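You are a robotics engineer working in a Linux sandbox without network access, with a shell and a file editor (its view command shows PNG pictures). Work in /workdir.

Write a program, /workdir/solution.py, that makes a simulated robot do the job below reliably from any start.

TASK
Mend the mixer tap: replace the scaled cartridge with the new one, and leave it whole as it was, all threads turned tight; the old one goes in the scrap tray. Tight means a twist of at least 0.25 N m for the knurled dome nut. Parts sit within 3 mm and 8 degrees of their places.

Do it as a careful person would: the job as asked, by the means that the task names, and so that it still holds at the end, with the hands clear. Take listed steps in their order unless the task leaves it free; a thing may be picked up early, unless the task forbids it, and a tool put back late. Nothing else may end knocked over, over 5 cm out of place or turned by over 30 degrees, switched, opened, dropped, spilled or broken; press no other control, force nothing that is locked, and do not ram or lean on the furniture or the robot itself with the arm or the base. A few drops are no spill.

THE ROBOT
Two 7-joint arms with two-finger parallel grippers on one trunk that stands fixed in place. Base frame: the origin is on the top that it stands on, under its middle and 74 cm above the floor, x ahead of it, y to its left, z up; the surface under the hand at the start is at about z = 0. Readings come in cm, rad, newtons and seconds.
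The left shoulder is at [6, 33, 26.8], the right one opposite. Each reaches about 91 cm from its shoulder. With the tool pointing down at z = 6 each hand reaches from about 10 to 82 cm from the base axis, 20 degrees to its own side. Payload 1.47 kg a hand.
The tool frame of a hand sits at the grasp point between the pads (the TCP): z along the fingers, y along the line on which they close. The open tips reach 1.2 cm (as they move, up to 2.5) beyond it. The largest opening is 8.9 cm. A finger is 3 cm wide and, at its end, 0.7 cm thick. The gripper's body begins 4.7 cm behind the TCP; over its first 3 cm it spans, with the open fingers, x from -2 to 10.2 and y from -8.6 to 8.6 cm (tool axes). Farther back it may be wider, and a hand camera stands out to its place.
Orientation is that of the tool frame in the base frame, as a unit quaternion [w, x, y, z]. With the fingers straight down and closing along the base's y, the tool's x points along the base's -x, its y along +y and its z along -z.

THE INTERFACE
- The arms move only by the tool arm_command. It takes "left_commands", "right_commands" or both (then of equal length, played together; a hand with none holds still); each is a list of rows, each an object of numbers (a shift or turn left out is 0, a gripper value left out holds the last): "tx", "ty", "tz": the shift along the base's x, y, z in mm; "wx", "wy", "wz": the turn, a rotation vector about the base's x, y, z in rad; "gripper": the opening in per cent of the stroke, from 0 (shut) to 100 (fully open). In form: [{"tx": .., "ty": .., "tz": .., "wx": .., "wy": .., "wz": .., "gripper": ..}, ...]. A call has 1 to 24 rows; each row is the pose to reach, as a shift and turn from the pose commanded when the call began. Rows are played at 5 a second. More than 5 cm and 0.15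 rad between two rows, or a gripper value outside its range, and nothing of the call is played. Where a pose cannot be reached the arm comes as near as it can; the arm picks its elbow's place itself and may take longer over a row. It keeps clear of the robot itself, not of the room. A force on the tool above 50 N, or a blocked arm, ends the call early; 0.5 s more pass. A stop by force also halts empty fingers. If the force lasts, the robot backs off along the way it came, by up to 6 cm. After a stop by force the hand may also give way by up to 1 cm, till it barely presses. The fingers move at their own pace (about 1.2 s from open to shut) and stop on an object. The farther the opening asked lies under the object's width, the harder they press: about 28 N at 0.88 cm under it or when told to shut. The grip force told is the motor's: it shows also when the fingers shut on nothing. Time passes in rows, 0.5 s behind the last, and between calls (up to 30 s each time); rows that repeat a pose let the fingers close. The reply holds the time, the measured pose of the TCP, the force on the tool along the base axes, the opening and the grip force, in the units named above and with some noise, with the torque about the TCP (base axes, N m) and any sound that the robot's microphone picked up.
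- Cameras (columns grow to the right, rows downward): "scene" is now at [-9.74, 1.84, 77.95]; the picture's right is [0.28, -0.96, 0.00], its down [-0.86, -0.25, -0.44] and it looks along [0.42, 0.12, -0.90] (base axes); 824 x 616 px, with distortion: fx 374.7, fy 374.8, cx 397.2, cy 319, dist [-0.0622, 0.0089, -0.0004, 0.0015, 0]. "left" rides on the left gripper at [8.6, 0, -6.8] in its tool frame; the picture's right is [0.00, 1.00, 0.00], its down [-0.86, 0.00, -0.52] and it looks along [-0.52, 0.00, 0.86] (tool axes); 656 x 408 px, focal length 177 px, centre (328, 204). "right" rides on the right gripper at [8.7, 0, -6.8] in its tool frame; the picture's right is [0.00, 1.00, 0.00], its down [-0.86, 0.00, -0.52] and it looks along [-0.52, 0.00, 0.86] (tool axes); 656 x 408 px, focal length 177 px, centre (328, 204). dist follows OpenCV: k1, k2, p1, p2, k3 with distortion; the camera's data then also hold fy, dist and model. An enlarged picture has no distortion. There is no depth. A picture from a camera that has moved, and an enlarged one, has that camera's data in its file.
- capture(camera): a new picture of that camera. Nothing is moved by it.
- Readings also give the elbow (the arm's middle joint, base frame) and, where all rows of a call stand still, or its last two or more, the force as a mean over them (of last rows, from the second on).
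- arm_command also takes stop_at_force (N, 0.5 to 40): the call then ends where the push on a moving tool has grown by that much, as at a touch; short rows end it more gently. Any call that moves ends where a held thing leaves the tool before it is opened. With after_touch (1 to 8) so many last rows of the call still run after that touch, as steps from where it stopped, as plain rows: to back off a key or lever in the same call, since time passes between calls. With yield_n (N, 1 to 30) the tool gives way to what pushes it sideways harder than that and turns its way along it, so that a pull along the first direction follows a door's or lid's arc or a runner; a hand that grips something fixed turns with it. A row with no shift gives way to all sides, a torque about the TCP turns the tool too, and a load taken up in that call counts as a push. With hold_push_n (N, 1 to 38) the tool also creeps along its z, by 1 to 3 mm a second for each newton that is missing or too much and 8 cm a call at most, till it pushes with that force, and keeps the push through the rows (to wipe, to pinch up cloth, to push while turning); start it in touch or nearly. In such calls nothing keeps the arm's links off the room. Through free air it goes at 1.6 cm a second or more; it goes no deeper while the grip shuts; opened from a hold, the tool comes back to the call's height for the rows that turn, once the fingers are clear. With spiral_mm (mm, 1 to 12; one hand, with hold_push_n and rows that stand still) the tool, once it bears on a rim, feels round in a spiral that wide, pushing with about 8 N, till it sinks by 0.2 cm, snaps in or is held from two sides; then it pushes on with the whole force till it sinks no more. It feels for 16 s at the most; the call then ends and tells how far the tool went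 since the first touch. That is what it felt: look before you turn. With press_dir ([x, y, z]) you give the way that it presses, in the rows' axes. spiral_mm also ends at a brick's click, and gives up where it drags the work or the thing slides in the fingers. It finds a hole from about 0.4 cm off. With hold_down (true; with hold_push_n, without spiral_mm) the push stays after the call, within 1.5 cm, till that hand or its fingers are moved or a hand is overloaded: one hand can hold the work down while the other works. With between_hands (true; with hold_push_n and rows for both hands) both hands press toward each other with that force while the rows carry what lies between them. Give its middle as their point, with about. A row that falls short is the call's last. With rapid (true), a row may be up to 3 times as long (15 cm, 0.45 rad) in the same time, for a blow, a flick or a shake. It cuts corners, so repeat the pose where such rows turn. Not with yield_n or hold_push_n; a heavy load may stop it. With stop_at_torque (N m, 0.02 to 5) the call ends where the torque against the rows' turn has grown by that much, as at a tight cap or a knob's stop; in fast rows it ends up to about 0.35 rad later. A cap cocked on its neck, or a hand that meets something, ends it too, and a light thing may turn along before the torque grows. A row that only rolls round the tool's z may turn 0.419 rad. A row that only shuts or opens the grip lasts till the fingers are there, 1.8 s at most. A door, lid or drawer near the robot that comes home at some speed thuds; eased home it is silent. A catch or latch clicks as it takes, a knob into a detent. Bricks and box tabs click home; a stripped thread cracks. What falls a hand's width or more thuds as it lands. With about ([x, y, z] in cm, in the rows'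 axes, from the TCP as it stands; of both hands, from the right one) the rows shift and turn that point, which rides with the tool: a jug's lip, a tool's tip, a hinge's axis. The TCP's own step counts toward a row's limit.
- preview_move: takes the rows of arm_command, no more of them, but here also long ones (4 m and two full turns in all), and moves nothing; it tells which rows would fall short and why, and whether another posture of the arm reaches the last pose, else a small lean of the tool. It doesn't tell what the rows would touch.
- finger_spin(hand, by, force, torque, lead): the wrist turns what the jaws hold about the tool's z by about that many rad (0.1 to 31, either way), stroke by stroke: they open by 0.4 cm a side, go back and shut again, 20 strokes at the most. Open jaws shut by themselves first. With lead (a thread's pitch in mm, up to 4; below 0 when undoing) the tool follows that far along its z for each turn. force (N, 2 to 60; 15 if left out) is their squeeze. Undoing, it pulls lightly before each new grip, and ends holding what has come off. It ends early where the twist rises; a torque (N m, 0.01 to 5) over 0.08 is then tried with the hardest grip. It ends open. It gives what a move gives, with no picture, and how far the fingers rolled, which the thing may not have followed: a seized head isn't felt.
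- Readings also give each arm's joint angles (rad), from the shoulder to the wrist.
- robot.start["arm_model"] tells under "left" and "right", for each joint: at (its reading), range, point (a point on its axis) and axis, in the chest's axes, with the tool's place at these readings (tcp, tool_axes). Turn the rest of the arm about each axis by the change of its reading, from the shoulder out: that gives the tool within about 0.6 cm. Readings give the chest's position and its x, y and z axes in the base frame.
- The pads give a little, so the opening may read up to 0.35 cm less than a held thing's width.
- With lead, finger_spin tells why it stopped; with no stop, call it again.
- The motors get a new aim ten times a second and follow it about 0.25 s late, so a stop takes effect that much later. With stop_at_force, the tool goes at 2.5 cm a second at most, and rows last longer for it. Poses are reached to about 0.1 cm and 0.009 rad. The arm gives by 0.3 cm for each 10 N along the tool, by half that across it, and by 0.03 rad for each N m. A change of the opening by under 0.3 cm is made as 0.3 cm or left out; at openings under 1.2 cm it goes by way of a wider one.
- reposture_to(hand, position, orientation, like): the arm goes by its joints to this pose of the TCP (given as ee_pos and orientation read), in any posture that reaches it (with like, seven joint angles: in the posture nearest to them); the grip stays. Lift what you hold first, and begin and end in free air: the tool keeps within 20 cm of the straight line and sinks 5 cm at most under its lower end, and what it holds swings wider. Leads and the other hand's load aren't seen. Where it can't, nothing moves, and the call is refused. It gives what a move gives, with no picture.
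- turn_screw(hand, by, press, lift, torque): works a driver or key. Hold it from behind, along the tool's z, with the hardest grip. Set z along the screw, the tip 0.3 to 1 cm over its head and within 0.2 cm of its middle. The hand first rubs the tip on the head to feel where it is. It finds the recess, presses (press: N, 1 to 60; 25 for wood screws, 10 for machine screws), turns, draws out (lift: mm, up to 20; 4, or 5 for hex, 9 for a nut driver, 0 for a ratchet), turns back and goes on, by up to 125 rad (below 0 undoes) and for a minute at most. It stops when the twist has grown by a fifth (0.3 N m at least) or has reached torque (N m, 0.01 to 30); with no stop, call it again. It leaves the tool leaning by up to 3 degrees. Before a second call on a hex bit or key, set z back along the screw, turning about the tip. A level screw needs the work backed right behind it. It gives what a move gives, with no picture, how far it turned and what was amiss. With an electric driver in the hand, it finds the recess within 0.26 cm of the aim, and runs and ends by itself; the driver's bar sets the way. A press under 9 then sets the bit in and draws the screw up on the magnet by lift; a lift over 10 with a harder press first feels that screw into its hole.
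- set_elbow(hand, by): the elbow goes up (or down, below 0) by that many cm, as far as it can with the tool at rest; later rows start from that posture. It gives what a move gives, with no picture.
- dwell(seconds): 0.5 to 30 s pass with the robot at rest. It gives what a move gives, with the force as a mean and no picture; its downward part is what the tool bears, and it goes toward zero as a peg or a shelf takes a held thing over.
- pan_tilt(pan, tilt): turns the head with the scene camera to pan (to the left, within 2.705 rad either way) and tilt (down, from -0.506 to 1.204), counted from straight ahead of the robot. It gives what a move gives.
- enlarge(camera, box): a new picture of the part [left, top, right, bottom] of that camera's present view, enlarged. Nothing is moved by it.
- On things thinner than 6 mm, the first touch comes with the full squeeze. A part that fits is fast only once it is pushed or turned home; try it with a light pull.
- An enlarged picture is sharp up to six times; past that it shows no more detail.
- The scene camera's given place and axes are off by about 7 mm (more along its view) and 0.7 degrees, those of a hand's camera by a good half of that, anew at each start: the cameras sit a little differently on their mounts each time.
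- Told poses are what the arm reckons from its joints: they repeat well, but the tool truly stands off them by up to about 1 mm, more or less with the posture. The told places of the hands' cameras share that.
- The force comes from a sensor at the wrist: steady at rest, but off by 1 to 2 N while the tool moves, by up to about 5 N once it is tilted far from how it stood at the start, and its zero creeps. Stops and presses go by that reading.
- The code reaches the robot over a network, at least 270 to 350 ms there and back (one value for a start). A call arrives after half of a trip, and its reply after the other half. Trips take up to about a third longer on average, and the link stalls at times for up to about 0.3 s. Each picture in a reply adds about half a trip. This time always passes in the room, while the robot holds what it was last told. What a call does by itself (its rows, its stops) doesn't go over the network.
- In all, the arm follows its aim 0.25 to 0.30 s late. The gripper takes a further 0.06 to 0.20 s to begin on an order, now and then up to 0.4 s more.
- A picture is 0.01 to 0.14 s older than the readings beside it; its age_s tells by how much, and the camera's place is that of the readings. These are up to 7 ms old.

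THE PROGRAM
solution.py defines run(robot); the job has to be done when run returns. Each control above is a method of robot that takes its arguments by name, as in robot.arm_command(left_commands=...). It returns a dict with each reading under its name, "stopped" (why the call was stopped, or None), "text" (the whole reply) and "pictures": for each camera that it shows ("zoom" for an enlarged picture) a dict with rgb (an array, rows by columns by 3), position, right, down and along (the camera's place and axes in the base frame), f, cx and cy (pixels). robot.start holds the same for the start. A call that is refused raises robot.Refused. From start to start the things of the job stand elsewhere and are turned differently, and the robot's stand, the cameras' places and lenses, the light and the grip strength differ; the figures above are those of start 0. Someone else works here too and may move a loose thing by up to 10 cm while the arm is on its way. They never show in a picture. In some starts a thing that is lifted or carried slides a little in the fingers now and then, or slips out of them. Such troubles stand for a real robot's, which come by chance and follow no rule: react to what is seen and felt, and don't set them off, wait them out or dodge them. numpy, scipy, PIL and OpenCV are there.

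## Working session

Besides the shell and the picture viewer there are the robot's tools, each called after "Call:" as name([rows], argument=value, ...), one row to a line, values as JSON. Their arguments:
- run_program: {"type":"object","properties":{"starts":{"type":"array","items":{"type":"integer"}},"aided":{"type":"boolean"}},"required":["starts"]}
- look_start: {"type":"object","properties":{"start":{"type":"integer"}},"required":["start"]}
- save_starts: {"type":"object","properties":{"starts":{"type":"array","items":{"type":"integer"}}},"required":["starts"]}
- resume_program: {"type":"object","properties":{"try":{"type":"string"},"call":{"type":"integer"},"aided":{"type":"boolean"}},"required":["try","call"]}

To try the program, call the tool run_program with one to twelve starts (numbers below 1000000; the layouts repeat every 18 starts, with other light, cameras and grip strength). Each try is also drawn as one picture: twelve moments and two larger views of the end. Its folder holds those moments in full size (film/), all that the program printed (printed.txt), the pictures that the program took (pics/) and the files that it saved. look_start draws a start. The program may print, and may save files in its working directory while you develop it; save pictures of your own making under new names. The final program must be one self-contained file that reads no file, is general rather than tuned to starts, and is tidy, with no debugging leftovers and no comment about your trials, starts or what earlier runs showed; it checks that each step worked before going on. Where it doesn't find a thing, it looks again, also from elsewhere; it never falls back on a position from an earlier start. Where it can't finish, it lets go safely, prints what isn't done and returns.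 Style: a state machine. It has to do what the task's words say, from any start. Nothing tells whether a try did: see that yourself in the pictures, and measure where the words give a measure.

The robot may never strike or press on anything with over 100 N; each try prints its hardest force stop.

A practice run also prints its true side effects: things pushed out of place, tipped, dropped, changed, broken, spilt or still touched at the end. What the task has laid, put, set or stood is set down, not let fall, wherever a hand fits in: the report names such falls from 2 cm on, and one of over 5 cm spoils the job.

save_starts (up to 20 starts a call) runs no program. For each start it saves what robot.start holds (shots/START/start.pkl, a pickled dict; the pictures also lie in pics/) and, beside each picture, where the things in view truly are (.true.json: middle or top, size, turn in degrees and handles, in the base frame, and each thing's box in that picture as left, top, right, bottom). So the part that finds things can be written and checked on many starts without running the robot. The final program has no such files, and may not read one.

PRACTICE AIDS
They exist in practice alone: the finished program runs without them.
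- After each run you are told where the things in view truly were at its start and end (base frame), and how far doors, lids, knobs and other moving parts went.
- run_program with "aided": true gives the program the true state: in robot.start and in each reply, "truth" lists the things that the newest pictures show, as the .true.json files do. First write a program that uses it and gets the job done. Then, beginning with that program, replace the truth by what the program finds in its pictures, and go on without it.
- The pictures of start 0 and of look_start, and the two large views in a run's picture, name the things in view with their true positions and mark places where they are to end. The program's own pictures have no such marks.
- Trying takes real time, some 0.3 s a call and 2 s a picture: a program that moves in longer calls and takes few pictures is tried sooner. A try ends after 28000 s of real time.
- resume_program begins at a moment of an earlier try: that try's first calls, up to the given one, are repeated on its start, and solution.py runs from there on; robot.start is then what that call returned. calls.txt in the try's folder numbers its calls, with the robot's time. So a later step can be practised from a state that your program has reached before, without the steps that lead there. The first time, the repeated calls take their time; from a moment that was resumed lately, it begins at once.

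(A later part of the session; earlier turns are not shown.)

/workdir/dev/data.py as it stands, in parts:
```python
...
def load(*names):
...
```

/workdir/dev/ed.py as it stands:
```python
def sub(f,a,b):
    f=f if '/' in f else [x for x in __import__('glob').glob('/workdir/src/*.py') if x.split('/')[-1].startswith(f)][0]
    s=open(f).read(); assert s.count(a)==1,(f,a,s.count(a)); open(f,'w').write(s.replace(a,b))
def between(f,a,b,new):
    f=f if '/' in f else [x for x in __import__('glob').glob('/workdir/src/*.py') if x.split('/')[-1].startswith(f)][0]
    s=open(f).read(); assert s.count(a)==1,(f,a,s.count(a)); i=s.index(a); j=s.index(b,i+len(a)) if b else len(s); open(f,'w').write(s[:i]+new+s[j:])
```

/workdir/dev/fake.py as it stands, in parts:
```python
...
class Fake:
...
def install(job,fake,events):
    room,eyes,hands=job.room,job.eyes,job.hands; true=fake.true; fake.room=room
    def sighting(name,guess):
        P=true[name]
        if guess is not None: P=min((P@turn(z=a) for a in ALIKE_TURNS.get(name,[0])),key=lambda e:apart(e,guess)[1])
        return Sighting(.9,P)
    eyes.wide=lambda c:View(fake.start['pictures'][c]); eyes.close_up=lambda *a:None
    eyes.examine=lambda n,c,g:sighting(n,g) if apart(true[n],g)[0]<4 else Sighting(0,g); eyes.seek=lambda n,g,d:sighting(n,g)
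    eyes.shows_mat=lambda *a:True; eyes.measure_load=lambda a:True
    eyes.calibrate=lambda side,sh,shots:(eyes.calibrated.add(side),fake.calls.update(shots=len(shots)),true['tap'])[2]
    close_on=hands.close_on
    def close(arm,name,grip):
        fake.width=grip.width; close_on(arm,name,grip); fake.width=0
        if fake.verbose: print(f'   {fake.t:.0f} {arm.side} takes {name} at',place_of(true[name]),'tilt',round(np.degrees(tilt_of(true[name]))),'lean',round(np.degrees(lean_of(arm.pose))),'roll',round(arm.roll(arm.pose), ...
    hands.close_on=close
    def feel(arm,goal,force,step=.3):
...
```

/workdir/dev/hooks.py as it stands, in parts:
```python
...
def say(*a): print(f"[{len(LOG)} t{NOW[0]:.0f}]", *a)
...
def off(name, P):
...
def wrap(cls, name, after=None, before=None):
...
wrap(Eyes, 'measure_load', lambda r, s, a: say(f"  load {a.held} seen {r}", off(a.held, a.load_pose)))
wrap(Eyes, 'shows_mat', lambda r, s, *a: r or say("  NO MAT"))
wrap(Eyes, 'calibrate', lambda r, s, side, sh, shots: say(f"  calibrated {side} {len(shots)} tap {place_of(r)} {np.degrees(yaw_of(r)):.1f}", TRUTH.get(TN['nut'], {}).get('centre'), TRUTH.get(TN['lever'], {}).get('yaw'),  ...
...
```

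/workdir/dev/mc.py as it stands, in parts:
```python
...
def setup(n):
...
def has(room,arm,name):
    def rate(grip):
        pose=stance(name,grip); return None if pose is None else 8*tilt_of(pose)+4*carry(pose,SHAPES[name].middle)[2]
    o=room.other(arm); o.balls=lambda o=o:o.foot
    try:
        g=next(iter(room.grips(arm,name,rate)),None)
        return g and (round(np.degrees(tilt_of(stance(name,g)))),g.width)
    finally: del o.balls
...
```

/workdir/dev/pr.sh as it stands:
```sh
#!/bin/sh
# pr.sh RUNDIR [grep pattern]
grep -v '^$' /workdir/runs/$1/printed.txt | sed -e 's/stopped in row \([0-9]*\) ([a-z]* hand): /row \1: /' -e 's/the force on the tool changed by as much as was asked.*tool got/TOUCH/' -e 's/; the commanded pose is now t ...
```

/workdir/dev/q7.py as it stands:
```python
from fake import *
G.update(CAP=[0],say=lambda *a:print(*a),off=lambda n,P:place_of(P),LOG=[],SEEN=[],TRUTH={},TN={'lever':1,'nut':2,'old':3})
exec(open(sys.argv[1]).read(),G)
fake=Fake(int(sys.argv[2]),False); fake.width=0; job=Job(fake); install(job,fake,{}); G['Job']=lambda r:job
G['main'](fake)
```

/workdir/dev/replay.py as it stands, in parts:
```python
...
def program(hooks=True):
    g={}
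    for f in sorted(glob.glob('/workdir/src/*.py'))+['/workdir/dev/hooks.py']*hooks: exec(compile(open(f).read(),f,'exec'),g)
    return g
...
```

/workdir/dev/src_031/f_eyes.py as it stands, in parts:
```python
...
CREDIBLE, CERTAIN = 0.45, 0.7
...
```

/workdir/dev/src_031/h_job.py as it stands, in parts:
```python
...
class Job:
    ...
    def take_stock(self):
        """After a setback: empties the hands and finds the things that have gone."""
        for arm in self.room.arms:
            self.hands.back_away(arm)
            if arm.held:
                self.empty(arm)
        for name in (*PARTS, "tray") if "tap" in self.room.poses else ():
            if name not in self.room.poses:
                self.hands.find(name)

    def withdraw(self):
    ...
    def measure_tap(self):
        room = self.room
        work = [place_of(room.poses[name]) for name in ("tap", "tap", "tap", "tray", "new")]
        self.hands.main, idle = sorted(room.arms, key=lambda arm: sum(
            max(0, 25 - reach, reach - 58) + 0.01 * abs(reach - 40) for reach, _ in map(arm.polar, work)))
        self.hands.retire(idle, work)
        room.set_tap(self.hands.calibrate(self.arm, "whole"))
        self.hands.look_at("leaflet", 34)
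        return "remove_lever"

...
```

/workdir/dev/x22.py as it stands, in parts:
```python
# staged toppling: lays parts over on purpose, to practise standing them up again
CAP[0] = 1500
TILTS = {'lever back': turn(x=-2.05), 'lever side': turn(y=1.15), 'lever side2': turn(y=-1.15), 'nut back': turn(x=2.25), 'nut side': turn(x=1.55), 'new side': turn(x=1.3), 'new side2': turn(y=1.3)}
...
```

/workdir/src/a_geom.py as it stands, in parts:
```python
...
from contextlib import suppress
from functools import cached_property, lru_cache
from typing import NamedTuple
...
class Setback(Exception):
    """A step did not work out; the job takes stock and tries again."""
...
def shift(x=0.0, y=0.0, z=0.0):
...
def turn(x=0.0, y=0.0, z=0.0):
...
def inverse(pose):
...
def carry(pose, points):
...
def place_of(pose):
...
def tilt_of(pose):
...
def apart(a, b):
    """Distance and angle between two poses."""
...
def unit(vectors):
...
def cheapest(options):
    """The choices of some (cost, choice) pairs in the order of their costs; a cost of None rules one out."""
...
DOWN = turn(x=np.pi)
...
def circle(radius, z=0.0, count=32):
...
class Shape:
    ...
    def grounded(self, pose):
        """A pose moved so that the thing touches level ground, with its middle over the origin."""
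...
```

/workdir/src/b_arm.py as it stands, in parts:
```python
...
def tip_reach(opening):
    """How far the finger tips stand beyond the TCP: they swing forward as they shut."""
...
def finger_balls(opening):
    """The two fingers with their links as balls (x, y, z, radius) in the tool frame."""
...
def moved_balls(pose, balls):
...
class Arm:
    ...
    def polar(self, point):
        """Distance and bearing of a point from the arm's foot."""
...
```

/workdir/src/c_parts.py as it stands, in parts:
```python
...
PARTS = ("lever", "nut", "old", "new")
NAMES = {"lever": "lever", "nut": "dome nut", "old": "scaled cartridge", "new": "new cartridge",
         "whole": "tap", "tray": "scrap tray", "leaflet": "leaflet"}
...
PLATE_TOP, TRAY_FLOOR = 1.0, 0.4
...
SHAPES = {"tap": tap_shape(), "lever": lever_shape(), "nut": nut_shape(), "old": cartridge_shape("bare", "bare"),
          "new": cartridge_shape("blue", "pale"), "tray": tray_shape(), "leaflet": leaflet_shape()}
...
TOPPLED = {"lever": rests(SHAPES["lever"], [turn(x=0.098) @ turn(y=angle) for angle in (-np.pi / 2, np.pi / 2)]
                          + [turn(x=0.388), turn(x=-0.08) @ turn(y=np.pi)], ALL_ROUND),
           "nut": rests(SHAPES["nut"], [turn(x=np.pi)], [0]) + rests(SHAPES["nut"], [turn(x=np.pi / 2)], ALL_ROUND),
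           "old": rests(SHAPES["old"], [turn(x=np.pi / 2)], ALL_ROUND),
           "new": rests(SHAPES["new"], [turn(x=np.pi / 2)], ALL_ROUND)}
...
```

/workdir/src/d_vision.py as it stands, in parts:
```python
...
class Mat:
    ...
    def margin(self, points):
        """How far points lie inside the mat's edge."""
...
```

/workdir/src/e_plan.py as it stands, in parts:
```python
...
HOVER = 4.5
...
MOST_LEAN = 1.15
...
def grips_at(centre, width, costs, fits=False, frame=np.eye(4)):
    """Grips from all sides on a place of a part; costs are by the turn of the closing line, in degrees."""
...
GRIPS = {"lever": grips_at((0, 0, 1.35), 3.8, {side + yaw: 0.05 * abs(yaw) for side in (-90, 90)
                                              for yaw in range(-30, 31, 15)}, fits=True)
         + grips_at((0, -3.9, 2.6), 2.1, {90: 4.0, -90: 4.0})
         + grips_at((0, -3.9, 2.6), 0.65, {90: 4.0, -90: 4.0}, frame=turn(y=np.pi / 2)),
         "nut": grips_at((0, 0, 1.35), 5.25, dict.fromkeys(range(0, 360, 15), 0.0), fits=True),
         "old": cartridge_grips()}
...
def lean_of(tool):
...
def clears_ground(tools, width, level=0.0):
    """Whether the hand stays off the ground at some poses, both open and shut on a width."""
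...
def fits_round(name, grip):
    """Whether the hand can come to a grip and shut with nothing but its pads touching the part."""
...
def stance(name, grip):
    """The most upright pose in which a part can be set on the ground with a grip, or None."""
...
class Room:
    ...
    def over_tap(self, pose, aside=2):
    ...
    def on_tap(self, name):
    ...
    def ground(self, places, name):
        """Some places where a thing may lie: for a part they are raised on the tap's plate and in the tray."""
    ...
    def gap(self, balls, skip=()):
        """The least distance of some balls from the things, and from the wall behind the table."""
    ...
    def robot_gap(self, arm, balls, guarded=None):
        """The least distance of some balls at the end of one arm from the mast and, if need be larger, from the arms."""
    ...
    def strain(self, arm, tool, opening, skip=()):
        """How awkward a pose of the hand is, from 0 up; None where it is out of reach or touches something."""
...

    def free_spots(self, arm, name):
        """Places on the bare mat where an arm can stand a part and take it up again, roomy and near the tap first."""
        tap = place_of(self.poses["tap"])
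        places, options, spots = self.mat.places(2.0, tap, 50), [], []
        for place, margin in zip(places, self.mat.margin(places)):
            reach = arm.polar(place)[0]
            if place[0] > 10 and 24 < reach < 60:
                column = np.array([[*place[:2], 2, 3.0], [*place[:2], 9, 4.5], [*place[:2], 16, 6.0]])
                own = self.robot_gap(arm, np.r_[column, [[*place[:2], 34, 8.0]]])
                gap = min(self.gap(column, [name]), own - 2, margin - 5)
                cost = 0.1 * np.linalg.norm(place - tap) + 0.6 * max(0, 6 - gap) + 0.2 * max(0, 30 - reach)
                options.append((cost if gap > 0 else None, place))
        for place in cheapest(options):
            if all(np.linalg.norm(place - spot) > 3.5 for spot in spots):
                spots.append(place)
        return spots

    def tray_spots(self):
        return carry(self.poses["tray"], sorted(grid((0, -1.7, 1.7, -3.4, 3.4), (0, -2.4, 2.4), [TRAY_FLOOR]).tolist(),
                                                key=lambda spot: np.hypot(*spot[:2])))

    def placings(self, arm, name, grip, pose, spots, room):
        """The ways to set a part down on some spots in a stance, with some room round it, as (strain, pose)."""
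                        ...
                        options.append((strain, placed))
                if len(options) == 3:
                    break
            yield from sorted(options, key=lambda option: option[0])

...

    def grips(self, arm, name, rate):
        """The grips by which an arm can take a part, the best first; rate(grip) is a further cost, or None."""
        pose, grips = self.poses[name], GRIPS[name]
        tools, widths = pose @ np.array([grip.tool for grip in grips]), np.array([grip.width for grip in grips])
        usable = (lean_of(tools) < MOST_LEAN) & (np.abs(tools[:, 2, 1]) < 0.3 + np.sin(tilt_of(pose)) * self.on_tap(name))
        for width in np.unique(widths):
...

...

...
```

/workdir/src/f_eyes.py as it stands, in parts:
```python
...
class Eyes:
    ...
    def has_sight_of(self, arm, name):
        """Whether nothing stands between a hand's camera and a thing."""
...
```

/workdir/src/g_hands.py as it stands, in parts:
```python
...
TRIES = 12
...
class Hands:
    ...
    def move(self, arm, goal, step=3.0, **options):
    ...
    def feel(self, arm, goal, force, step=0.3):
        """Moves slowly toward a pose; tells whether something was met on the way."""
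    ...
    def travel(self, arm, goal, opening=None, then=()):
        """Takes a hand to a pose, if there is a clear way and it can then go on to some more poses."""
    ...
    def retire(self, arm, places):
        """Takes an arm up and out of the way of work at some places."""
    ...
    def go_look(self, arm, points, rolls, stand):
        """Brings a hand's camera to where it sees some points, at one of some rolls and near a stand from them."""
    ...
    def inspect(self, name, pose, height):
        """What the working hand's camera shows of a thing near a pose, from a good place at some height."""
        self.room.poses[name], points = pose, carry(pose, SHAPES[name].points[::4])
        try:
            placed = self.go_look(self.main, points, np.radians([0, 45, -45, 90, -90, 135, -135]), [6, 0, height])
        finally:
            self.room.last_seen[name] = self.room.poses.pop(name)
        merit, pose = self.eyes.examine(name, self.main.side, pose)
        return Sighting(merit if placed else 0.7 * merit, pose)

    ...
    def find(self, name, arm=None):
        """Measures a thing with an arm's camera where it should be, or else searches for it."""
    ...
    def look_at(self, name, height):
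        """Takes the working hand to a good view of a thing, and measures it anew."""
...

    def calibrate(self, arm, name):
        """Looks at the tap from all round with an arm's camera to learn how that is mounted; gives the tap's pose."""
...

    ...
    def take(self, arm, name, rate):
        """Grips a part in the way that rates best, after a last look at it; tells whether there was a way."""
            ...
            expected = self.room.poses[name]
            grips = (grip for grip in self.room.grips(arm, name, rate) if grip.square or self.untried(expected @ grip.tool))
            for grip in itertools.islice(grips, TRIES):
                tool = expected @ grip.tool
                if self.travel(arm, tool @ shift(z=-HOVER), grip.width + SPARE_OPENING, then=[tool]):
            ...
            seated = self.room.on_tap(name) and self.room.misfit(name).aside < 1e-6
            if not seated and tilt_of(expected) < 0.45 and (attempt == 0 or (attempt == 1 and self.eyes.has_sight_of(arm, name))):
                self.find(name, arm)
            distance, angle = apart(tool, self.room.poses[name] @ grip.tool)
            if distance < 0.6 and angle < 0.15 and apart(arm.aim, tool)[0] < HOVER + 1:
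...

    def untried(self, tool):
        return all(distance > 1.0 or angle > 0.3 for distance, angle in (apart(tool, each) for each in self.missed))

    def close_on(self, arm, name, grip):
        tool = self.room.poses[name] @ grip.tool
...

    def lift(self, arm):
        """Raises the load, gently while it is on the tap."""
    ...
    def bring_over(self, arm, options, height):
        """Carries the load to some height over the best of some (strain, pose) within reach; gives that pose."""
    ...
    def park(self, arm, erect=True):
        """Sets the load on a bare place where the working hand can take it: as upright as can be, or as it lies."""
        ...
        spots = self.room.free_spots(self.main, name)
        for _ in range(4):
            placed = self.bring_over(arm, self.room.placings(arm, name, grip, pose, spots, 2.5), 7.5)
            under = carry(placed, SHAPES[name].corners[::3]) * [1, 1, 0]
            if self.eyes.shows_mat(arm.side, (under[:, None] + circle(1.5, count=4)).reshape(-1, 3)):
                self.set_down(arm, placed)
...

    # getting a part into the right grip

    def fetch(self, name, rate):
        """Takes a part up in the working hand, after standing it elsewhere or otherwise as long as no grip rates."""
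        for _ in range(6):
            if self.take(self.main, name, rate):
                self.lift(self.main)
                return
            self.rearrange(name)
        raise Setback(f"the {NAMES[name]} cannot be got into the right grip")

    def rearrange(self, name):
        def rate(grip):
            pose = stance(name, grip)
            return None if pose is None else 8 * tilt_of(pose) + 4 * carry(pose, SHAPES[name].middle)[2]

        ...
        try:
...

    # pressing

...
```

```bash
cd /workdir/dev; for r in $(ls ../runs | grep '^030_start'); do echo "#### $r"; ./pr.sh $r 'DROP|FAILED|RECOVERED|Impasse|Setback|Error' | cut -c1-170 | head -8; done
```

```text
#### 030_start1
[144 t251] DROP old [-1.76 -1.49 13.4 ] -> [-2.26 -9.83  1.7 ] (90, [0.0, 3.5], 73)
[215 t358] Setback the scaled cartridge lies where no hand can take it
[225 t372] Setback the scaled cartridge lies where no hand can take it
[235 t387] Setback the scaled cartridge lies where no hand can take it
[245 t401] Setback the scaled cartridge lies where no hand can take it
[245 t401] FAILED old
#### 030_start11
[67 t100] DROP lever [ 4.99  1.06 17.59] -> [ 4.23 15.61  1.  ] (22, [-2.6, 4.6], -151)
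[85 t134] RECOVERED lever
[94 t152] DROP lever [ 0.04  1.82 16.94] -> [17.45 -3.11  4.5 ] (90, [-0.8, 9.7], -53)
[152 t242] Setback the lever lies where no hand can take it
[162 t256] Setback the lever lies where no hand can take it
[172 t270] Setback the lever lies where no hand can take it
[182 t284] Setback the lever lies where no hand can take it
[182 t284] FAILED lever
#### 030_start12
[58 t91] DROP lever [-3.68 -3.1  16.91] -> [-13.37  -0.87   1.3 ] (176, [-0.8, 3.4], 67)
[201 t315] Setback the lever cannot be got into the right grip
[320 t486] RECOVERED lever
[330 t506] DROP lever [-2.22 -1.91 16.82] -> [-54.14 -67.13 -72.7 ] (176, [-74.8, -70.6], -95)
    raise Impasse(f"the {NAMES[name]} is nowhere to be seen")
<run_path>.Impasse: the lever is nowhere to be seen
#### 030_start13
[60 t91] DROP lever [ 1.32  2.45 17.7 ] -> [ 8.12 -0.19  2.2 ] (164, [-1.0, 5.3], -223)
    raise Impasse(f"the {NAMES[name]} is nowhere to be seen")
<run_path>.Impasse: the lever is nowhere to be seen
#### 030_start16
[60 t93] DROP lever [-3.06  3.15 17.29] -> [-4.57 14.55  1.3 ] (176, [-0.8, 3.4], 22)
[84 t125] Setback there is no way to bring the lever to its place
[113 t158] Setback there is no way to bring the lever to its place
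[145 t192] Setback there is no way to bring the lever to its place
[176 t223] Setback there is no way to bring the lever to its place
[176 t223] FAILED lever
#### 030_start17
[127 t222] DROP nut [ 2.59 -2.76 17.16] -> [ 19.93 -12.5    1.3 ] (180, [0.0, 2.6], 96)
[359 t625] Setback the dome nut slipped out of the fingers
[397 t685] RECOVERED nut
[406 t699] DROP nut [ 1.25 -2.76 16.38] -> [ 21.44 -17.99   2.7 ] (41, [-0.7, 6.1], 51)
    raise Impasse(f"the {NAMES[name]} is nowhere to be seen")
<run_path>.Impasse: the dome nut is nowhere to be seen
#### 030_start2
[59 t92] DROP lever [ 0.91  3.54 17.28] -> [ 6.21 13.77  1.3 ] (176, [-0.8, 3.4], -24)
[148 t245] RECOVERED lever
[158 t263] DROP lever [ 0.34  0.51 18.05] -> [17.7  -8.44  1.3 ] (176, [-0.8, 3.4], -176)
[197 t326] RECOVERED lever
[206 t342] DROP lever [-1.82 -0.06 16.14] -> [-11.7   -9.72   1.3 ] (176, [-0.8, 3.4], -101)
[255 t418] Setback the lever lies where no hand can take it
[269 t440] Setback the lever lies where no hand can take it
[283 t461] Setback the lever lies where no hand can take it
#### 030_start3
[129 t213] DROP nut [-4.47 -2.48 17.02] -> [-29.9  -11.59   2.6 ] (112, [-1.2, 6.3], 149)
    raise Impasse(f"the {NAMES[name]} is nowhere to be seen")
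<run_path>.Impasse: the dome nut is nowhere to be seen
#### 030_start4
[70 t104] DROP lever [ 0.52  1.86 17.91] -> [ 5.09 12.05  1.7 ] (0, [0.0, 3.4], 179)
[90 t136] RECOVERED lever
[100 t155] DROP lever [-0.81 -2.61 17.78] -> [-15.29 -26.25   1.6 ] (90, [-0.8, 4.0], -101)
    raise Impasse(f"the {NAMES[name]} is nowhere to be seen")
<run_path>.Impasse: the lever is nowhere to be seen
#### 030_start6
[55 t90] DROP lever [ 0.2   0.04 17.06] -> [  6.63 -11.63   1.6 ] (90, [-0.8, 4.0], -55)
    raise Impasse(f"the {NAMES[name]} is nowhere to be seen")
<run_path>.Impasse: the lever is nowhere to be seen
#### 030_start8
[148 t255] DROP old [-0.78 -5.4  13.66] -> [ 9.69 -3.87  1.7 ] (90, [-0.9, 4.4], -129)
[266 t433] RECOVERED old
[276 t449] DROP old [ 1.5  -0.01 14.94] -> [ 1.51 -0.01 14.  ] (0, [10.7, 17.2], 193)
    raise Impasse(f"the {NAMES[name]} is nowhere to be seen")
<run_path>.Impasse: the scaled cartridge is nowhere to be seen
#### 030_start9
[57 t88] DROP lever [ 3.24  0.54 18.35] -> [22.61 -5.13  1.7 ] (0, [0.0, 3.4], 57)
[74 t114] RECOVERED lever
[82 t126] DROP lever [-4.78 -2.68 16.05] -> [  1.44 -12.91   1.6 ] (90, [-0.8, 4.0], 128)
[148 t221] Setback the lever lies where no hand can take it
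[158 t234] Setback the lever lies where no hand can take it
[168 t248] Setback the lever lies where no hand can take it
[178 t261] Setback the lever lies where no hand can take it
[178 t261] FAILED lever
```

```bash
cd /workdir; grep -n "def stance\|^MOST_LEAN\|^PLATE_TOP\|def level_stance\|def righting_cost" src/*.py; diff -q solution.py dev/sol_031.py
```

```text
src/c_parts.py:10:PLATE_TOP, TRAY_FLOOR = 1.0, 0.4
src/e_plan.py:7:MOST_LEAN = 1.15
src/e_plan.py:61:def stance(name, grip):
src/e_plan.py:71:def level_stance(name, pose):
```

```bash
cd /workdir/dev
python - <<'E'
from ed import *
between('e_plan','def stance(name, grip):','def level_stance','''def stance(name, grip):
    """The most upright pose on the ground from which a part in a grip rights itself or lies still; or None."""
    tilts, axis = np.radians(np.arange(0, 181, 3)), unit(np.cross(grip.tool[:3, 2], [0, 0, -1.0]))
    poses = np.tile(np.eye(4), (len(tilts), 1, 1))
    poses[:, :3, :3] = Rotation.from_rotvec(np.outer(tilts, axis)).as_matrix()
    poses[:, 2, 3] = -(poses[:, 2, :3] @ SHAPES[name].corners.T).min(1)
    heights, tools = poses[:, 2] @ [*MASS_CENTRE[name], 1], poses @ grip.tool
    rights_itself = np.logical_and.accumulate((np.gradient(heights, tilts) > 0.3) | (tilts < 0.45)) & (tilts < LYING)
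    lies_still = heights <= ndimage.minimum_filter1d(heights, 3)
    good = (rights_itself | lies_still) & (lean_of(tools) < MOST_LEAN) & clears_ground(tools, grip.width)
    return SHAPES[name].grounded(poses[good.argmax()]) if good.any() else None


def righting_cost(name, grip):
    """How far a part is from standing when it is let go from a grip; None if it cannot be set down so."""
    pose = stance(name, grip)
    if pose is None:
        return None
    return 6 * tilt_of(pose) + carry(pose, MASS_CENTRE[name])[2] + 15 * (tilt_of(pose) > LYING)


''')
sub('e_plan','MOST_LEAN = 1.15\n','MOST_LEAN = 1.15\nLYING = 1.5\n')
sub('c_parts','PLATE_TOP, TRAY_FLOOR','MASS_CENTRE = {"lever": (0, -1.3, 1.6), "nut": (0, 0, 1.3), "old": (0, 0, 2.0), "new": (0, 0, 2.0)}\nPLATE_TOP, TRAY_FLOOR')
sub('e_plan','''                if len(options) == 3:
                    break
            yield from sorted(options, key=lambda option: option[0])''','''            yield from sorted(options, key=lambda option: option[0])[:3]''')
sub('e_plan','''    def grips(self, arm, name, rate):
        """The grips by which an arm can take a part, the best first; rate(grip) is a further cost, or None."""
        pose, grips = self.poses[name], GRIPS[name]
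''','''    def grips(self, arm, name, pose, rate):
        """The grips by which an arm can take a part at a pose, the best first; rate(grip) is a further cost, or None."""
        grips, askew = GRIPS[name], 0.3 + np.sin(tilt_of(pose)) * self.over_tap(pose, 6)
''')
sub('e_plan',"(np.abs(tools[:, 2, 1]) < 0.3 + np.sin(tilt_of(pose)) * self.on_tap(name))","(np.abs(tools[:, 2, 1]) < askew)")
sub('g_hands','''            grips = (grip for grip in self.room.grips(arm, name, rate) if grip.square or self.untried(expected @ grip.tool))
            for grip in itertools.islice(grips, TRIES):
''','''            grips = self.room.grips(arm, name, expected, rate)
            for grip in itertools.islice((each for each in grips if self.untried(expected, each)), TRIES):
''')
sub('g_hands','''            if not seated and tilt_of(expected) < 0.45 and (attempt == 0 or (attempt == 1 and self.eyes.has_sight_of(arm, name))):
                self.find(name, arm)
''','''            worth_a_look = attempt == 0 or (attempt == 1 and self.eyes.has_sight_of(arm, name))
            if worth_a_look and not seated and tilt_of(expected) < 0.45:
                self.find(name, arm)
''')
between('g_hands','    def untried(self, tool):','    def close_on','''    def untried(self, pose, grip):
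        """Whether a grip is a square one, or unlike those that have missed."""
        offsets = (apart(pose @ grip.tool, tool) for tool in self.missed)
        return grip.square or all(distance > 1.0 or angle > 0.3 for distance, angle in offsets)

''')
sub('g_hands','''        for _ in range(4):
            placed = self.bring_over(arm, self.room.placings(arm, name, grip, pose, spots, 2.5), 7.5)
''','''        for _ in range(4):
            options = self.room.placings(arm, name, grip, pose, spots, 2.5)
            placed = self.bring_over(arm, ((strain + self.outlay(name, each), each) for strain, each in options), 7.5)
''')
sub('g_hands','''    # getting a part into the right grip

''','''    # getting a part into the right grip

    def outlay(self, name, pose):
        """What it would cost the working hand to right a part that is left lying at a pose."""
        if tilt_of(pose) < LYING:
            return 0.0
        grip = next(self.room.grips(self.main, name, pose, partial(righting_cost, name)), None)
        return 50.0 if grip is None else righting_cost(name, grip)

''')
between('g_hands','''    def rearrange(self, name):
''','        if self.take(self.main, name, rate):\n            self.lift(self.main)\n            self.park','''    def rearrange(self, name):
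        rate = partial(righting_cost, name)
''')
sub('a_geom','cached_property, lru_cache','cached_property, lru_cache, partial')
sub('/workdir/dev/fake.py',"eyes.seek=lambda n,g,d:sighting(n,g)","eyes.seek=lambda n,g:sighting(n,g)")
E
cat > s3.py <<'E'
# best righting outcomes per rest in free space
from vis import *
for name in ('lever','nut','new'):
    kinds={}
    for R in TOPPLED[name]: kinds.setdefault((round(np.degrees(tilt_of(R))),round(R[2,0])),R)
    for k,P in kinds.items():
        t0=time.time(); out=[]
        for g in GRIPS[name]:
            T=P@g.tool
            if lean_of(T)<MOST_LEAN and abs(T[2,1])<.3 and clears_ground(T,g.width) and fits_round(name,g):
                c=righting_cost(name,g)
                if c is not None:
                    S=stance(name,g); out.append((round(c+g.cost+3*lean_of(T),1),g.width,round(np.degrees(lean_of(T))),'->',round(np.degrees(tilt_of(S))),S[2,:3].round(1).tolist(),round(np.degrees(lean_of(S@g.tool)))))
        out.sort(); print(name,k,len(out),f'{time.time()-t0:.1f}s',Counter((o[1],o[4]//15*15) for o in out))
        for o in out[:4]: print('     ',o)
E
python s3.py
```

```text
lever (90, 1) 0 0.0s Counter()
lever (90, -1) 0 0.0s Counter()
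lever (22, 0) 456 0.4s Counter({(3.8, 0): 339, (2.1, 0): 70, (3.8, 15): 45, (2.1, 15): 2})
      (2.3, 3.8, 0, '->', 0, [0.0, 0.0, 1.0], 23)
      (2.3, 3.8, 0, '->', 0, [0.0, 0.0, 1.0], 23)
      (2.6, 3.8, 0, '->', 9, [0.0, 0.2, 1.0], 13)
      (2.6, 3.8, 0, '->', 9, [-0.0, 0.2, 1.0], 13)
lever (175, 0) 209 0.2s Counter({(3.8, 165): 111, (3.8, 180): 72, (3.8, 90): 11, (3.8, 60): 8, (3.8, 75): 7})
      (17.6, 3.8, 57, '->', 66, [0.0, 0.9, 0.4], 62)
      (18.3, 3.8, 50, '->', 72, [0.0, 1.0, 0.3], 63)
      (18.4, 3.8, 57, '->', 66, [-0.2, 0.9, 0.4], 62)
      (18.4, 3.8, 57, '->', 66, [0.2, 0.9, 0.4], 62)
nut (180, 0) 456 0.4s Counter({(5.25, 180): 360, (5.25, 90): 96})
      (30.1, 5.25, 30, '->', 90, [-1.0, -0.3, 0.0], 60)
      (30.1, 5.25, 30, '->', 90, [-1.0, -0.0, 0.0], 60)
      (30.1, 5.25, 30, '->', 90, [-1.0, 0.3, -0.0], 60)
      (30.1, 5.25, 30, '->', 90, [-0.9, -0.5, -0.0], 60)
nut (90, 0) 314 0.3s Counter({(5.25, 90): 85, (5.25, 15): 75, (5.25, 30): 54, (5.25, 45): 51, (5.25, 0): 49})
      (4.3, 5.25, 15, '->', 15, [0.0, 0.3, 1.0], 60)
      (4.4, 5.25, 30, '->', 0, [0.0, 0.0, 1.0], 60)
      (4.5, 5.25, 23, '->', 9, [0.0, 0.2, 1.0], 58)
      (4.5, 5.25, 33, '->', 0, [0.0, 0.0, 1.0], 60)
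new (90, 0) 37 0.1s Counter({(3.5, 90): 14, (1.0, 0): 7, (1.0, 90): 7, (1.0, 15): 4, (1.0, 30): 2, (3.5, 30): 2, (3.5, 15): 1})
      (5.1, 1.0, 23, '->', 3, [-0.0, 0.1, 1.0], 64)
      (5.4, 1.0, 52, '->', 0, [0.0, 0.0, 1.0], 38)
      (5.8, 1.0, 60, '->', 0, [0.0, 0.0, 1.0], 30)
      (5.9, 1.0, 15, '->', 12, [-0.0, 0.2, 1.0], 63)
```

```bash
cd /workdir/dev
python - <<'E'
from ed import *
sub('e_plan',"grips_at((0, -3.9, 2.6), 0.65, {90: 4.0, -90: 4.0}, frame=turn(y=np.pi / 2))","grips_at((0, -4.2, 2.55), 0.72, {90: 4.0, -90: 4.0}, frame=turn(x=-0.12) @ turn(y=np.pi / 2))")
sub('e_plan',"grips_at((0, -3.9, 2.6), 2.1, {90: 4.0, -90: 4.0})","grips_at((0, -4.2, 2.55), 2.1, {90: 4.0, -90: 4.0})")
E
python s3.py | head -12; python - <<'E'
from vis import *
P=TOPPLED['lever'][0]; c=Counter()
for g in GRIPS['lever']:
    T=P@g.tool
    if lean_of(T)<MOST_LEAN and abs(T[2,1])<.3: c[g.width,bool(clears_ground(T,g.width)),bool(fits_round('lever',g))]+=1
print(c)
E
```

```text
lever (90, 1) 45 0.1s Counter({(0.72, 15): 33, (0.72, 30): 8, (0.72, 45): 4})
      (9.4, 0.72, 6, '->', 27, [0.5, 0.0, 0.9], 63)
      (9.4, 0.72, 6, '->', 27, [0.5, -0.0, 0.9], 63)
      (9.5, 0.72, 2, '->', 30, [0.5, 0.1, 0.9], 61)
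      (9.5, 0.72, 2, '->', 30, [0.5, 0.1, 0.9], 61)
lever (90, -1) 45 0.1s Counter({(0.72, 15): 33, (0.72, 30): 8, (0.72, 45): 4})
      (9.4, 0.72, 6, '->', 27, [-0.5, 0.0, 0.9], 63)
      (9.4, 0.72, 6, '->', 27, [-0.5, -0.0, 0.9], 63)
      (9.5, 0.72, 2, '->', 30, [-0.5, 0.1, 0.9], 61)
      (9.5, 0.72, 2, '->', 30, [-0.5, 0.1, 0.9], 61)
lever (22, 0) 447 0.3s Counter({(3.8, 0): 339, (2.1, 0): 62, (3.8, 15): 45, (2.1, 15): 1})
      (2.3, 3.8, 0, '->', 0, [0.0, 0.0, 1.0], 23)
Counter({(0.72, True, True): 53, (0.72, False, True): 49, (0.72, False, False): 33, (0.72, True, False): 9})
```

```bash
cd /workdir/dev
python - <<'E'
from ed import *
between('/workdir/dev/mc.py','    def rate(grip):','    o=room.other','    rate=partial(righting_cost,name)\n')
sub('/workdir/dev/mc.py','room.grips(arm,name,rate)','room.grips(arm,name,room.poses[name],rate)')
sub('h_job','''        for name in (*PARTS, "tray") if "tap" in self.room.poses else ():
            if name not in self.room.poses:
                self.hands.find(name)
''','''        lost = [name for name in (*PARTS, "tray") if name not in self.room.poses]
        if lost and "tap" in self.room.poses:
            self.hands.check_on("leaflet", 34)
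            for name in lost:
                self.hands.find(name)
''')
sub('h_job','self.hands.look_at("leaflet", 34)','self.hands.check_on("leaflet", 34)')
sub('g_hands','''    def calibrate(self, arm, name):''','''    def check_on(self, name, height):
        """Like look_at, for a thing that is taken to be in its place unless it is seen elsewhere."""
        expected = self.room.poses[name]
        try:
            sighting = self.inspect(name, expected, height)
        finally:
            self.room.poses[name] = expected
        if sighting.merit > CREDIBLE:
            self.room.poses[name] = sighting.pose

    def calibrate(self, arm, name):''')
E
time python mc.py lever,nut,new 12 20
```

```text
lever 216 main 188 other 6 none 22
[((22, 0, 3.8), 48), ((90, 15, 0.72), 59), ((90, 30, 0.72), 37), ((90, 45, 0.72), 3), ((175, 60, 3.8), 5), ((175, 75, 3.8), 20), ((175, 90, 3.8), 16), ((175, 165, 3.8), 5), ((175, 180, 3.8), 1)]
[(0, 175, 19.0, (-2.0, -8.2), 5.5), (3, 90, 29.2, (2.6, -3.7), 6.0), (3, 90, 39.3, (10.8, -20.1), 2.2), (4, 90, 28.3, (-4.4, 4.5), 6.0), (5, 90, 25.9, (-7.2, 6.0), 6.0), (6, 90, 26.7, (-0.7, -11.4), 6.0), (6, 90, 28.1, (0.9, -9.5), 6.0), (7, 90, 40.1, (8.5, 6.0), 5.1), (8, 90, 35.8, (5.1, 3.2), 6.0), (9, 90, 21.3, (-7.5, 4.3), 6.0), (9, 90, 32.0, (3.5, 3.3), 6.0), (11, 90, 29.6, (-1.9, -3.0), 6.0), (12, 90, 27.5, (-4.0, -3.8), 6.0), (13, 175, 24.3, (-3.1, -4.1), 6.0), (13, 90, 32.2, (5.0, -5.2), 6.0), (13, 175, 32.6, (5.5, -8.2), 6.0), (14, 90, 19.2, (-8.7, 7.7), 6.0), (14, 175, 30.7, (3.5, 4.1), 6.0), (15, 90, 27.3, (3.4, 2.1), 6.0), (16, 90, 32.6, (5.5, -0.8), 6.0)]
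nut 216 main 199 other 2 none 15
[((90, 0, 5.25), 19), ((90, 15, 5.25), 54), ((90, 30, 5.25), 4), ((90, 45, 5.25), 7), ((90, 90, 5.25), 1), ((180, 90, 5.25), 113), ((180, 180, 5.25), 3)]
[(2, 90, 11.8, (-7.4, 7.2), 6.0), (3, 90, 36.0, (4.0, -11.2), 6.0), (3, 180, 30.9, (2.5, -6.0), 6.0), (3, 180, 29.4, (-4.7, -8.7), 6.0), (8, 90, 35.8, (5.1, 3.2), 6.0), (10, 180, 30.2, (-3.4, -6.0), 2.7), (11, 90, 31.3, (3.1, 4.6), 6.0), (13, 90, 22.6, (-5.4, -1.3), 6.0), (13, 90, 32.6, (5.5, -8.2), 6.0), (14, 90, 22.0, (-6.3, -4.4), 6.0), (15, 90, 26.3, (4.1, -9.1), 6.0), (15, 90, 27.2, (4.6, -12.4), 4.4), (15, 180, 26.8, (4.7, -8.6), 6.0), (17, 90, 30.4, (-8.0, -7.1), 6.0), (17, 90, 31.7, (3.6, -4.6), 6.0)]
new 216 main 154 other 19 none 43
[((90, 0, 1.0), 61), ((90, 15, 1.0), 22), ((90, 15, 3.5), 5), ((90, 30, 1.0), 18), ((90, 30, 3.5), 8), ((90, 90, 1.0), 19), ((90, 90, 3.5), 40)]
[(0, 90, 22.1, (3.3, -7.9), 6.0), (1, 90, 24.2, (-3.2, -8.1), 3.9), (1, 90, 21.0, (-6.9, -6.5), 5.0), (2, 90, 31.8, (1.3, -10.9), 6.0), (2, 90, 28.6, (-0.4, -8.1), 6.0), (2, 90, 18.2, (-5.5, 1.0), 6.0), (3, 90, 12.7, (-7.7, 9.2), 6.0), (3, 90, 11.2, (-7.1, 12.7), 6.0), (3, 90, 30.7, (0.4, -7.3), 6.0), (3, 90, 16.6, (-6.4, 5.2), 6.0), (4, 90, 32.5, (5.0, -7.2), 3.9), (4, 90, 24.5, (-3.1, -7.4), 6.0), (4, 90, 28.8, (1.4, -7.7), 6.0), (5, 90, 14.5, (-2.7, -15.3), 6.0), (5, 90, 17.5, (-0.8, -11.3), 6.0), (5, 90, 17.0, (-0.1, -16.4), 6.0), (5, 90, 11.8, (-6.8, -12.0), 6.0), (6, 90, 29.7, (-2.8, 9.6), 6.0), (7, 90, 23.3, (-5.9, -2.7), 6.0), (7, 90, 23.4, (-5.5, -3.4), 6.0)]
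real	4m9.381s
user	7m59.687s
sys	0m0.927s
```

```bash
cd /workdir/dev
python - <<'E'
from ed import *
between('g_hands','    def check_on(self, name, height):','    def calibrate(self, arm, name):','')
sub('h_job','''        if lost and "tap" in self.room.poses:
            self.hands.check_on("leaflet", 34)''','''        if lost and "tap" in self.room.poses:
            self.hands.look_at("leaflet", 34)''')
sub('h_job','self.hands.check_on("leaflet", 34)','self.hands.look_at("leaflet", 34)')
sub('g_hands','''        self.room.poses[name], points = pose, carry(pose, SHAPES[name].points[::4])
        try:
            placed = self.go_look(self.main, points, np.radians([0, 45, -45, 90, -90, 135, -135]), [6, 0, height])
        finally:
            self.room.last_seen[name] = self.room.poses.pop(name)
''','''        points = carry(pose, SHAPES[name].points[::4])
        placed = self.go_look(self.main, points, np.radians([0, 45, -45, 90, -90, 135, -135]), [6, 0, height])
''')
sub('/workdir/dev/hooks.py',"wrap(Eyes, 'shows_mat'","""wrap(Hands, 'look_round', lambda r, s, n, p, sc: say(f"  look_round {n} near {p} merit {r.merit:.2f}", off(n, r.pose)))
wrap(Hands, 'park', before=lambda s, a, **k: say(f"  park {a.held} stance", (lambda p: p is not None and round(np.degrees(tilt_of(p))))(stance(a.held, a.hold))))
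wrap(Eyes, 'shows_mat'""")
E
cp x22.py x22_old.py; sed -i "s/^SEED, KINDS = .*/SEED, KINDS = 0, ['lever back', 'lever side', 'nut back', 'new side', 'lever side2']/; s/^CAP\[0\] = 1500/CAP[0] = 1900/" x22.py
(time python fake.py 0 3 14 16) 2>&1 | cut -c1-400; python q7.py x22.py 7 2>&1 | tail -30 | cut -c1-200
```

```text
0 right idle [18.99 55.51 38.  ] [ 0.32 -1.11 -0.6 ] gap 6.0 sim 231s cpu 18s {'short': 0, 'swivel': 0.61, 'moves': 120, 'rep': 11, 'shots': 8, 'puts': 7, 'range1 1.4': -1.6, 'range-1 1.4': -1.6} ['The dome nut withstands 0.50 N m.', 'The tap is mended.'] []
3 right idle [24.39 51.37 38.  ] [ 0.58 -1.11 -0.6 ] gap 6.0 sim 245s cpu 9s {'short': 0, 'swivel': 0.74, 'moves': 122, 'rep': 18, 'shots': 8, 'puts': 7, 'range1 5.0': 0.1, 'range-1 5.0': 0.1} ['The dome nut withstands 0.50 N m.', 'The tap is mended.'] []
14 right idle [31.11 26.28 38.  ] [ 0.26 -0.71 -0.  ] gap 6.0 sim 270s cpu 11s {'short': 0, 'swivel': 0.72, 'moves': 135, 'rep': 20, 'shots': 8, 'puts': 8, 'range1 5.0': 0.1, 'range-1 5.0': 0.1} ['The dome nut withstands 0.50 N m.', 'The tap is mended.'] []
16 right idle [28.51 46.   38.  ] [ 0.85 -1.11 -0.6 ] gap 4.1 sim 238s cpu 11s {'short': 0, 'swivel': 0.53, 'moves': 121, 'rep': 18, 'shots': 8, 'puts': 7, 'range1 5.0': -0.1, 'range-1 5.0': -0.1} ['The dome nut withstands 0.50 N m.', 'The tap is mended.'] []

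real	0m49.278s
user	0m52.700s
sys	0m0.184s
plan ['lever back', 'lever side', 'lever side2', 'new side', 'nut back']
cannot topple lever back
ERECTED lever
TOPPLED lever side [31.11 49.36  4.73]
ERECTED lever
TOPPLED lever side2 [45.31 39.5   4.23]
ERECTED lever
TOPPLED new side [34.09 41.87  3.67]
ERECTED new
TOPPLED nut back [50.05 50.01 10.28]
ERECTED nut
```

```bash
cd /workdir/dev
python - <<'E'
from ed import *
between('e_plan','    def free_spots(self, arm, name):','    def tray_spots','''    def leeway(self, arm, name, place):
        """How much room there is round a place on the mat for a part, and over it for a hand."""
        column = np.array([(*place[:2], z, radius) for z, radius in ((2, 3.0), (9, 4.5), (16, 6.0), (34, 8.0))])
        return min(self.gap(column[:3], [name]), self.robot_gap(arm, column) - 2, self.mat.margin(place) - 5)

    def free_spots(self, arm, name):
        """Places on the bare mat where an arm can stand a part and take it up again, roomy and near the tap first."""
        tap, options, spots = place_of(self.poses["tap"]), [], []
        for place in self.mat.places(2.0, tap, 50):
            reach = arm.polar(place)[0]
            if place[0] > 10 and 24 < reach < 60 and (gap := self.leeway(arm, name, place)) > 0:
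                cost = 0.1 * np.linalg.norm(place - tap) + 0.6 * max(0, 6 - gap) + 0.2 * max(0, 30 - reach)
                options.append((cost, place))
        for place in cheapest(options):
            if all(np.linalg.norm(place - spot) > 3.5 for spot in spots):
                spots.append(place)
        return spots

''')
s=open('/workdir/src/e_plan.py').read()
s+='''
    def slides(self, arm, name):
        """The shifts by which a part can slide to where there is more room, the best first."""
        pose, options = self.poses[name], []
        centre, outline = carry(pose, MASS_CENTRE[name]), moved_balls(shift(z=0.3) @ pose, SHAPES[name].balls)
        for way in np.vstack([circle(length, count=12) for length in (2.5, 5, 7.5, 10)]):
            swept = np.vstack([outline + [*share * way, 0] for share in (0.25, 0.5, 0.75, 1)])
            gain = self.leeway(arm, name, centre + way) - self.leeway(arm, name, centre)
            if gain > 0.5 and min(self.gap(swept, [name]), self.robot_gap(arm, swept)) > -0.3:
                options.append((0.1 * np.linalg.norm(way) - gain, way))
        return cheapest(options)

    def shoves(self, arm, name, way):
        """The poses from which the shut fingers can push a part along a way, the most upright first."""
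        centre, fingers = carry(self.poses[name], MASS_CENTRE[name]), finger_balls(0)
        leans = np.vstack([np.zeros(3), circle(0.45, count=8), circle(0.9, count=8)])
        for lean, roll in itertools.product(leans, np.radians([90, -90, 0, 180])):
            tool = turn(*lean) @ turn(z=np.arctan2(way[1], way[0]) + roll) @ DOWN @ shift(z=-tip_reach(0))
            lowest = (carry(tool, fingers[:, :3])[:, 2] - fingers[:, 3]).min()
            tool = shift(*centre[:2], max(PLATE_TOP + 0.4, centre[2] - 0.8) - lowest) @ tool
            starts = (shift(*-back * unit(way)) @ tool for back in np.arange(1.5, 9, 0.5))
            start = next((each for each in starts if self.gap(moved_balls(each, fingers)) > 0.4), None)
            if start is not None and self.strain(arm, start @ shift(z=-HOVER), 0) is not None and all(
                    self.strain(arm, shift(*share * way) @ start, 0, [name]) is not None for share in (1, 0.7, 0.35, 0)):
                yield start
'''
open('/workdir/src/e_plan.py','w').write(s)
between('g_hands','    def rearrange(self, name):','    # pressing','''    def rearrange(self, name):
        """Gets a part to stand more upright or more in the open, with whichever hand can."""
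        for action in (self.restand, self.shove):
            if action(self.main, name) or self.with_other_hand(action, name):
                if name not in self.room.poses:
                    self.find(name)
                return
        raise Setback(f"the {NAMES[name]} lies where no hand can get at it")

    def with_other_hand(self, action, name):
        other = self.room.other(self.main)
        places = [place_of(pose) for pose in self.room.poses.values()]
        self.retire(self.main, [place_of(self.room.poses[each]) for each in ("tap", name)])
        try:
            if other.side not in self.eyes.calibrated:
                self.calibrate(other, "tap")
            return action(other, name)
        finally:
            if not other.held:
                self.retire(other, places + [place_of(pose) for pose in self.room.poses.values()])

    def restand(self, arm, name):
        """Takes a part and parks it as upright as can be; tells whether there was a way."""
        if not self.take(arm, name, partial(righting_cost, name)):
            return False
        self.lift(arm)
        self.park(arm)
        return True

    def shove(self, arm, name):
        """Pushes a part with the shut fingers to where there is more room; tells whether there was a way."""
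        room = self.room
        for way in room.slides(arm, name):
            for start in itertools.islice(room.shoves(arm, name, way), 3):
                if self.travel(arm, start @ shift(z=-HOVER), 0, then=[start, shift(*way) @ start]):
                    room.last_seen[name] = shift(*way) @ room.poses.pop(name)
                    if not self.feel(arm, start, 6, step=1.0):
                        self.feel(arm, shift(*way) @ start, 10)
                    self.move(arm, arm.aim @ shift(z=-HOVER), 1.5)
                    return True
        return False

''')
E
cat > mc2.py <<'E'
# for the no-grip poses of mc.py: do shoves lead to a grip?
from mc import *
def two(a):
    name,n,Ps=a; job,fake=setup(n); room=job.room; out=[]
    for k in ('lever','nut','old'): room.poses.pop(k)
    keep=dict(room.poses)
    for P in Ps:
        room.poses=dict(keep); room.poses[name]=P; log=[]; t0=time.time()
        for k in range(3):
            found=None
            for arm in (job.arm,room.other(job.arm)):
                o=room.other(arm); o.balls=lambda o=o:o.foot
                for way in room.slides(arm,name):
                    st=next(room.shoves(arm,name,way),None)
                    if st is not None: found=(arm is job.arm,way,st); break
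                del o.balls
                if found: break
            if not found: log.append('NONE'); break
            room.poses[name]=P2=shift(*found[1])@room.poses[name]
            P2[2,3]+=room.ground([carry(P2,SHAPES[name].middle)],name)[0,2]-carry(P2,SHAPES[name].corners)[:,2].min()
            log.append((found[0],round(np.linalg.norm(found[1]),1),round(np.degrees(lean_of(found[2])))))
            if has(room,job.arm,name) or has(room,room.other(job.arm),name): log.append('ok'); break
        print(name,n,carry(inverse(room.poses['tap']),carry(P,SHAPES[name].middle))[:2].round(1),log,f'{time.time()-t0:.0f}s',flush=True); out.append(log[-1]=='ok')
    return out
if __name__=='__main__':
    jobs=[]
    for name in sys.argv[1].split(','):
        R=[r for r in pickle.load(open(f'mc_{name}.pkl','rb')) if not(r[2] or r[3])]
        jobs+=[(name,n,[r[-1] for r in R if r[0]==n]) for n in sorted({r[0] for r in R})]
    with Pool(2) as p: R=sum(p.map(two,jobs,1),[])
    print(sum(R),len(R))
E
time python mc2.py lever,nut,new > mc2.txt; grep -v "'ok'" mc2.txt; grep "'ok'" mc2.txt | head -20
```

```text
lever 3 [ 2.6 -3.7] ['NONE'] 6s
lever 11 [-1.9 -3. ] ['NONE'] 3s
lever 12 [-4.  -3.8] ['NONE'] 8s
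lever 14 [3.5 4.1] ['NONE'] 2s
nut 10 [-3.4 -6. ] ['NONE'] 3s
nut 3 [ 2.5 -6. ] ['NONE'] 10s
nut 17 [ 3.6 -4.6] ['NONE'] 4s
new 1 [-3.2 -8.1] ['NONE'] 4s
new 1 [-6.9 -6.5] ['NONE'] 5s
new 2 [  1.3 -10.9] ['NONE'] 7s
new 2 [-0.4 -8.1] ['NONE'] 4s
new 4 [ 5.  -7.2] ['NONE'] 1s
new 4 [-3.1 -7.4] ['NONE'] 7s
new 4 [ 1.4 -7.7] ['NONE'] 6s
new 9 [ -0.5 -10. ] ['NONE'] 5s
new 8 [ 0.5 -5.6] ['NONE'] 8s
new 8 [ 3.4 -4.9] ['NONE'] 7s
new 10 [ -2.5 -10.1] [(False, 2.5, 52), 'NONE'] 5s
new 10 [ -5.9 -10.1] ['NONE'] 3s
new 10 [-3.7 -9.6] ['NONE'] 3s
new 11 [-0.7 -9.1] ['NONE'] 10s
new 15 [-5.2 -7.9] ['NONE'] 2s
new 17 [ 1.9 -7.1] ['NONE'] 4s
57 80
lever 0 [-2.  -8.2] [(True, 2.5, 52), 'ok'] 1s
lever 4 [-4.4  4.5] [(True, 10.0, 0), 'ok'] 0s
lever 3 [ 10.8 -20.1] [(True, 2.5, 0), 'ok'] 2s
lever 5 [-7.2  6. ] [(True, 10.0, 0), 'ok'] 0s
lever 6 [ -0.7 -11.4] [(True, 10.0, 52), 'ok'] 0s
lever 7 [8.5 6. ] [(True, 7.5, 0), 'ok'] 0s
lever 6 [ 0.9 -9.5] [(True, 5.0, 52), 'ok'] 3s
lever 8 [5.1 3.2] [(True, 10.0, 0), 'ok'] 0s
lever 9 [-7.5  4.3] [(True, 5.0, 52), 'ok'] 0s
lever 9 [3.5 3.3] [(True, 10.0, 26), 'ok'] 0s
lever 13 [-3.1 -4.1] [(True, 5.0, 52), 'ok'] 3s
lever 13 [ 5.  -5.2] [(False, 10.0, 26), 'ok'] 2s
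lever 13 [ 5.5 -8.2] [(True, 10.0, 26), 'ok'] 0s
lever 14 [-8.7  7.7] [(True, 5.0, 26), 'ok'] 0s
lever 15 [3.4 2.1] [(True, 10.0, 0), 'ok'] 0s
lever 16 [ 5.5 -0.8] [(True, 10.0, 26), 'ok'] 0s
lever 17 [2.7 7.6] [(True, 7.5, 52), 'ok'] 0s
lever 17 [ 0.4 26.3] [(True, 10.0, 52), 'ok'] 1s
nut 2 [-7.4  7.2] [(True, 10.0, 26), 'ok'] 0s
nut 3 [  4.  -11.2] [(True, 10.0, 26), 'ok'] 1s
real	2m55.311s
user	5m39.661s
sys	0m0.591s
```

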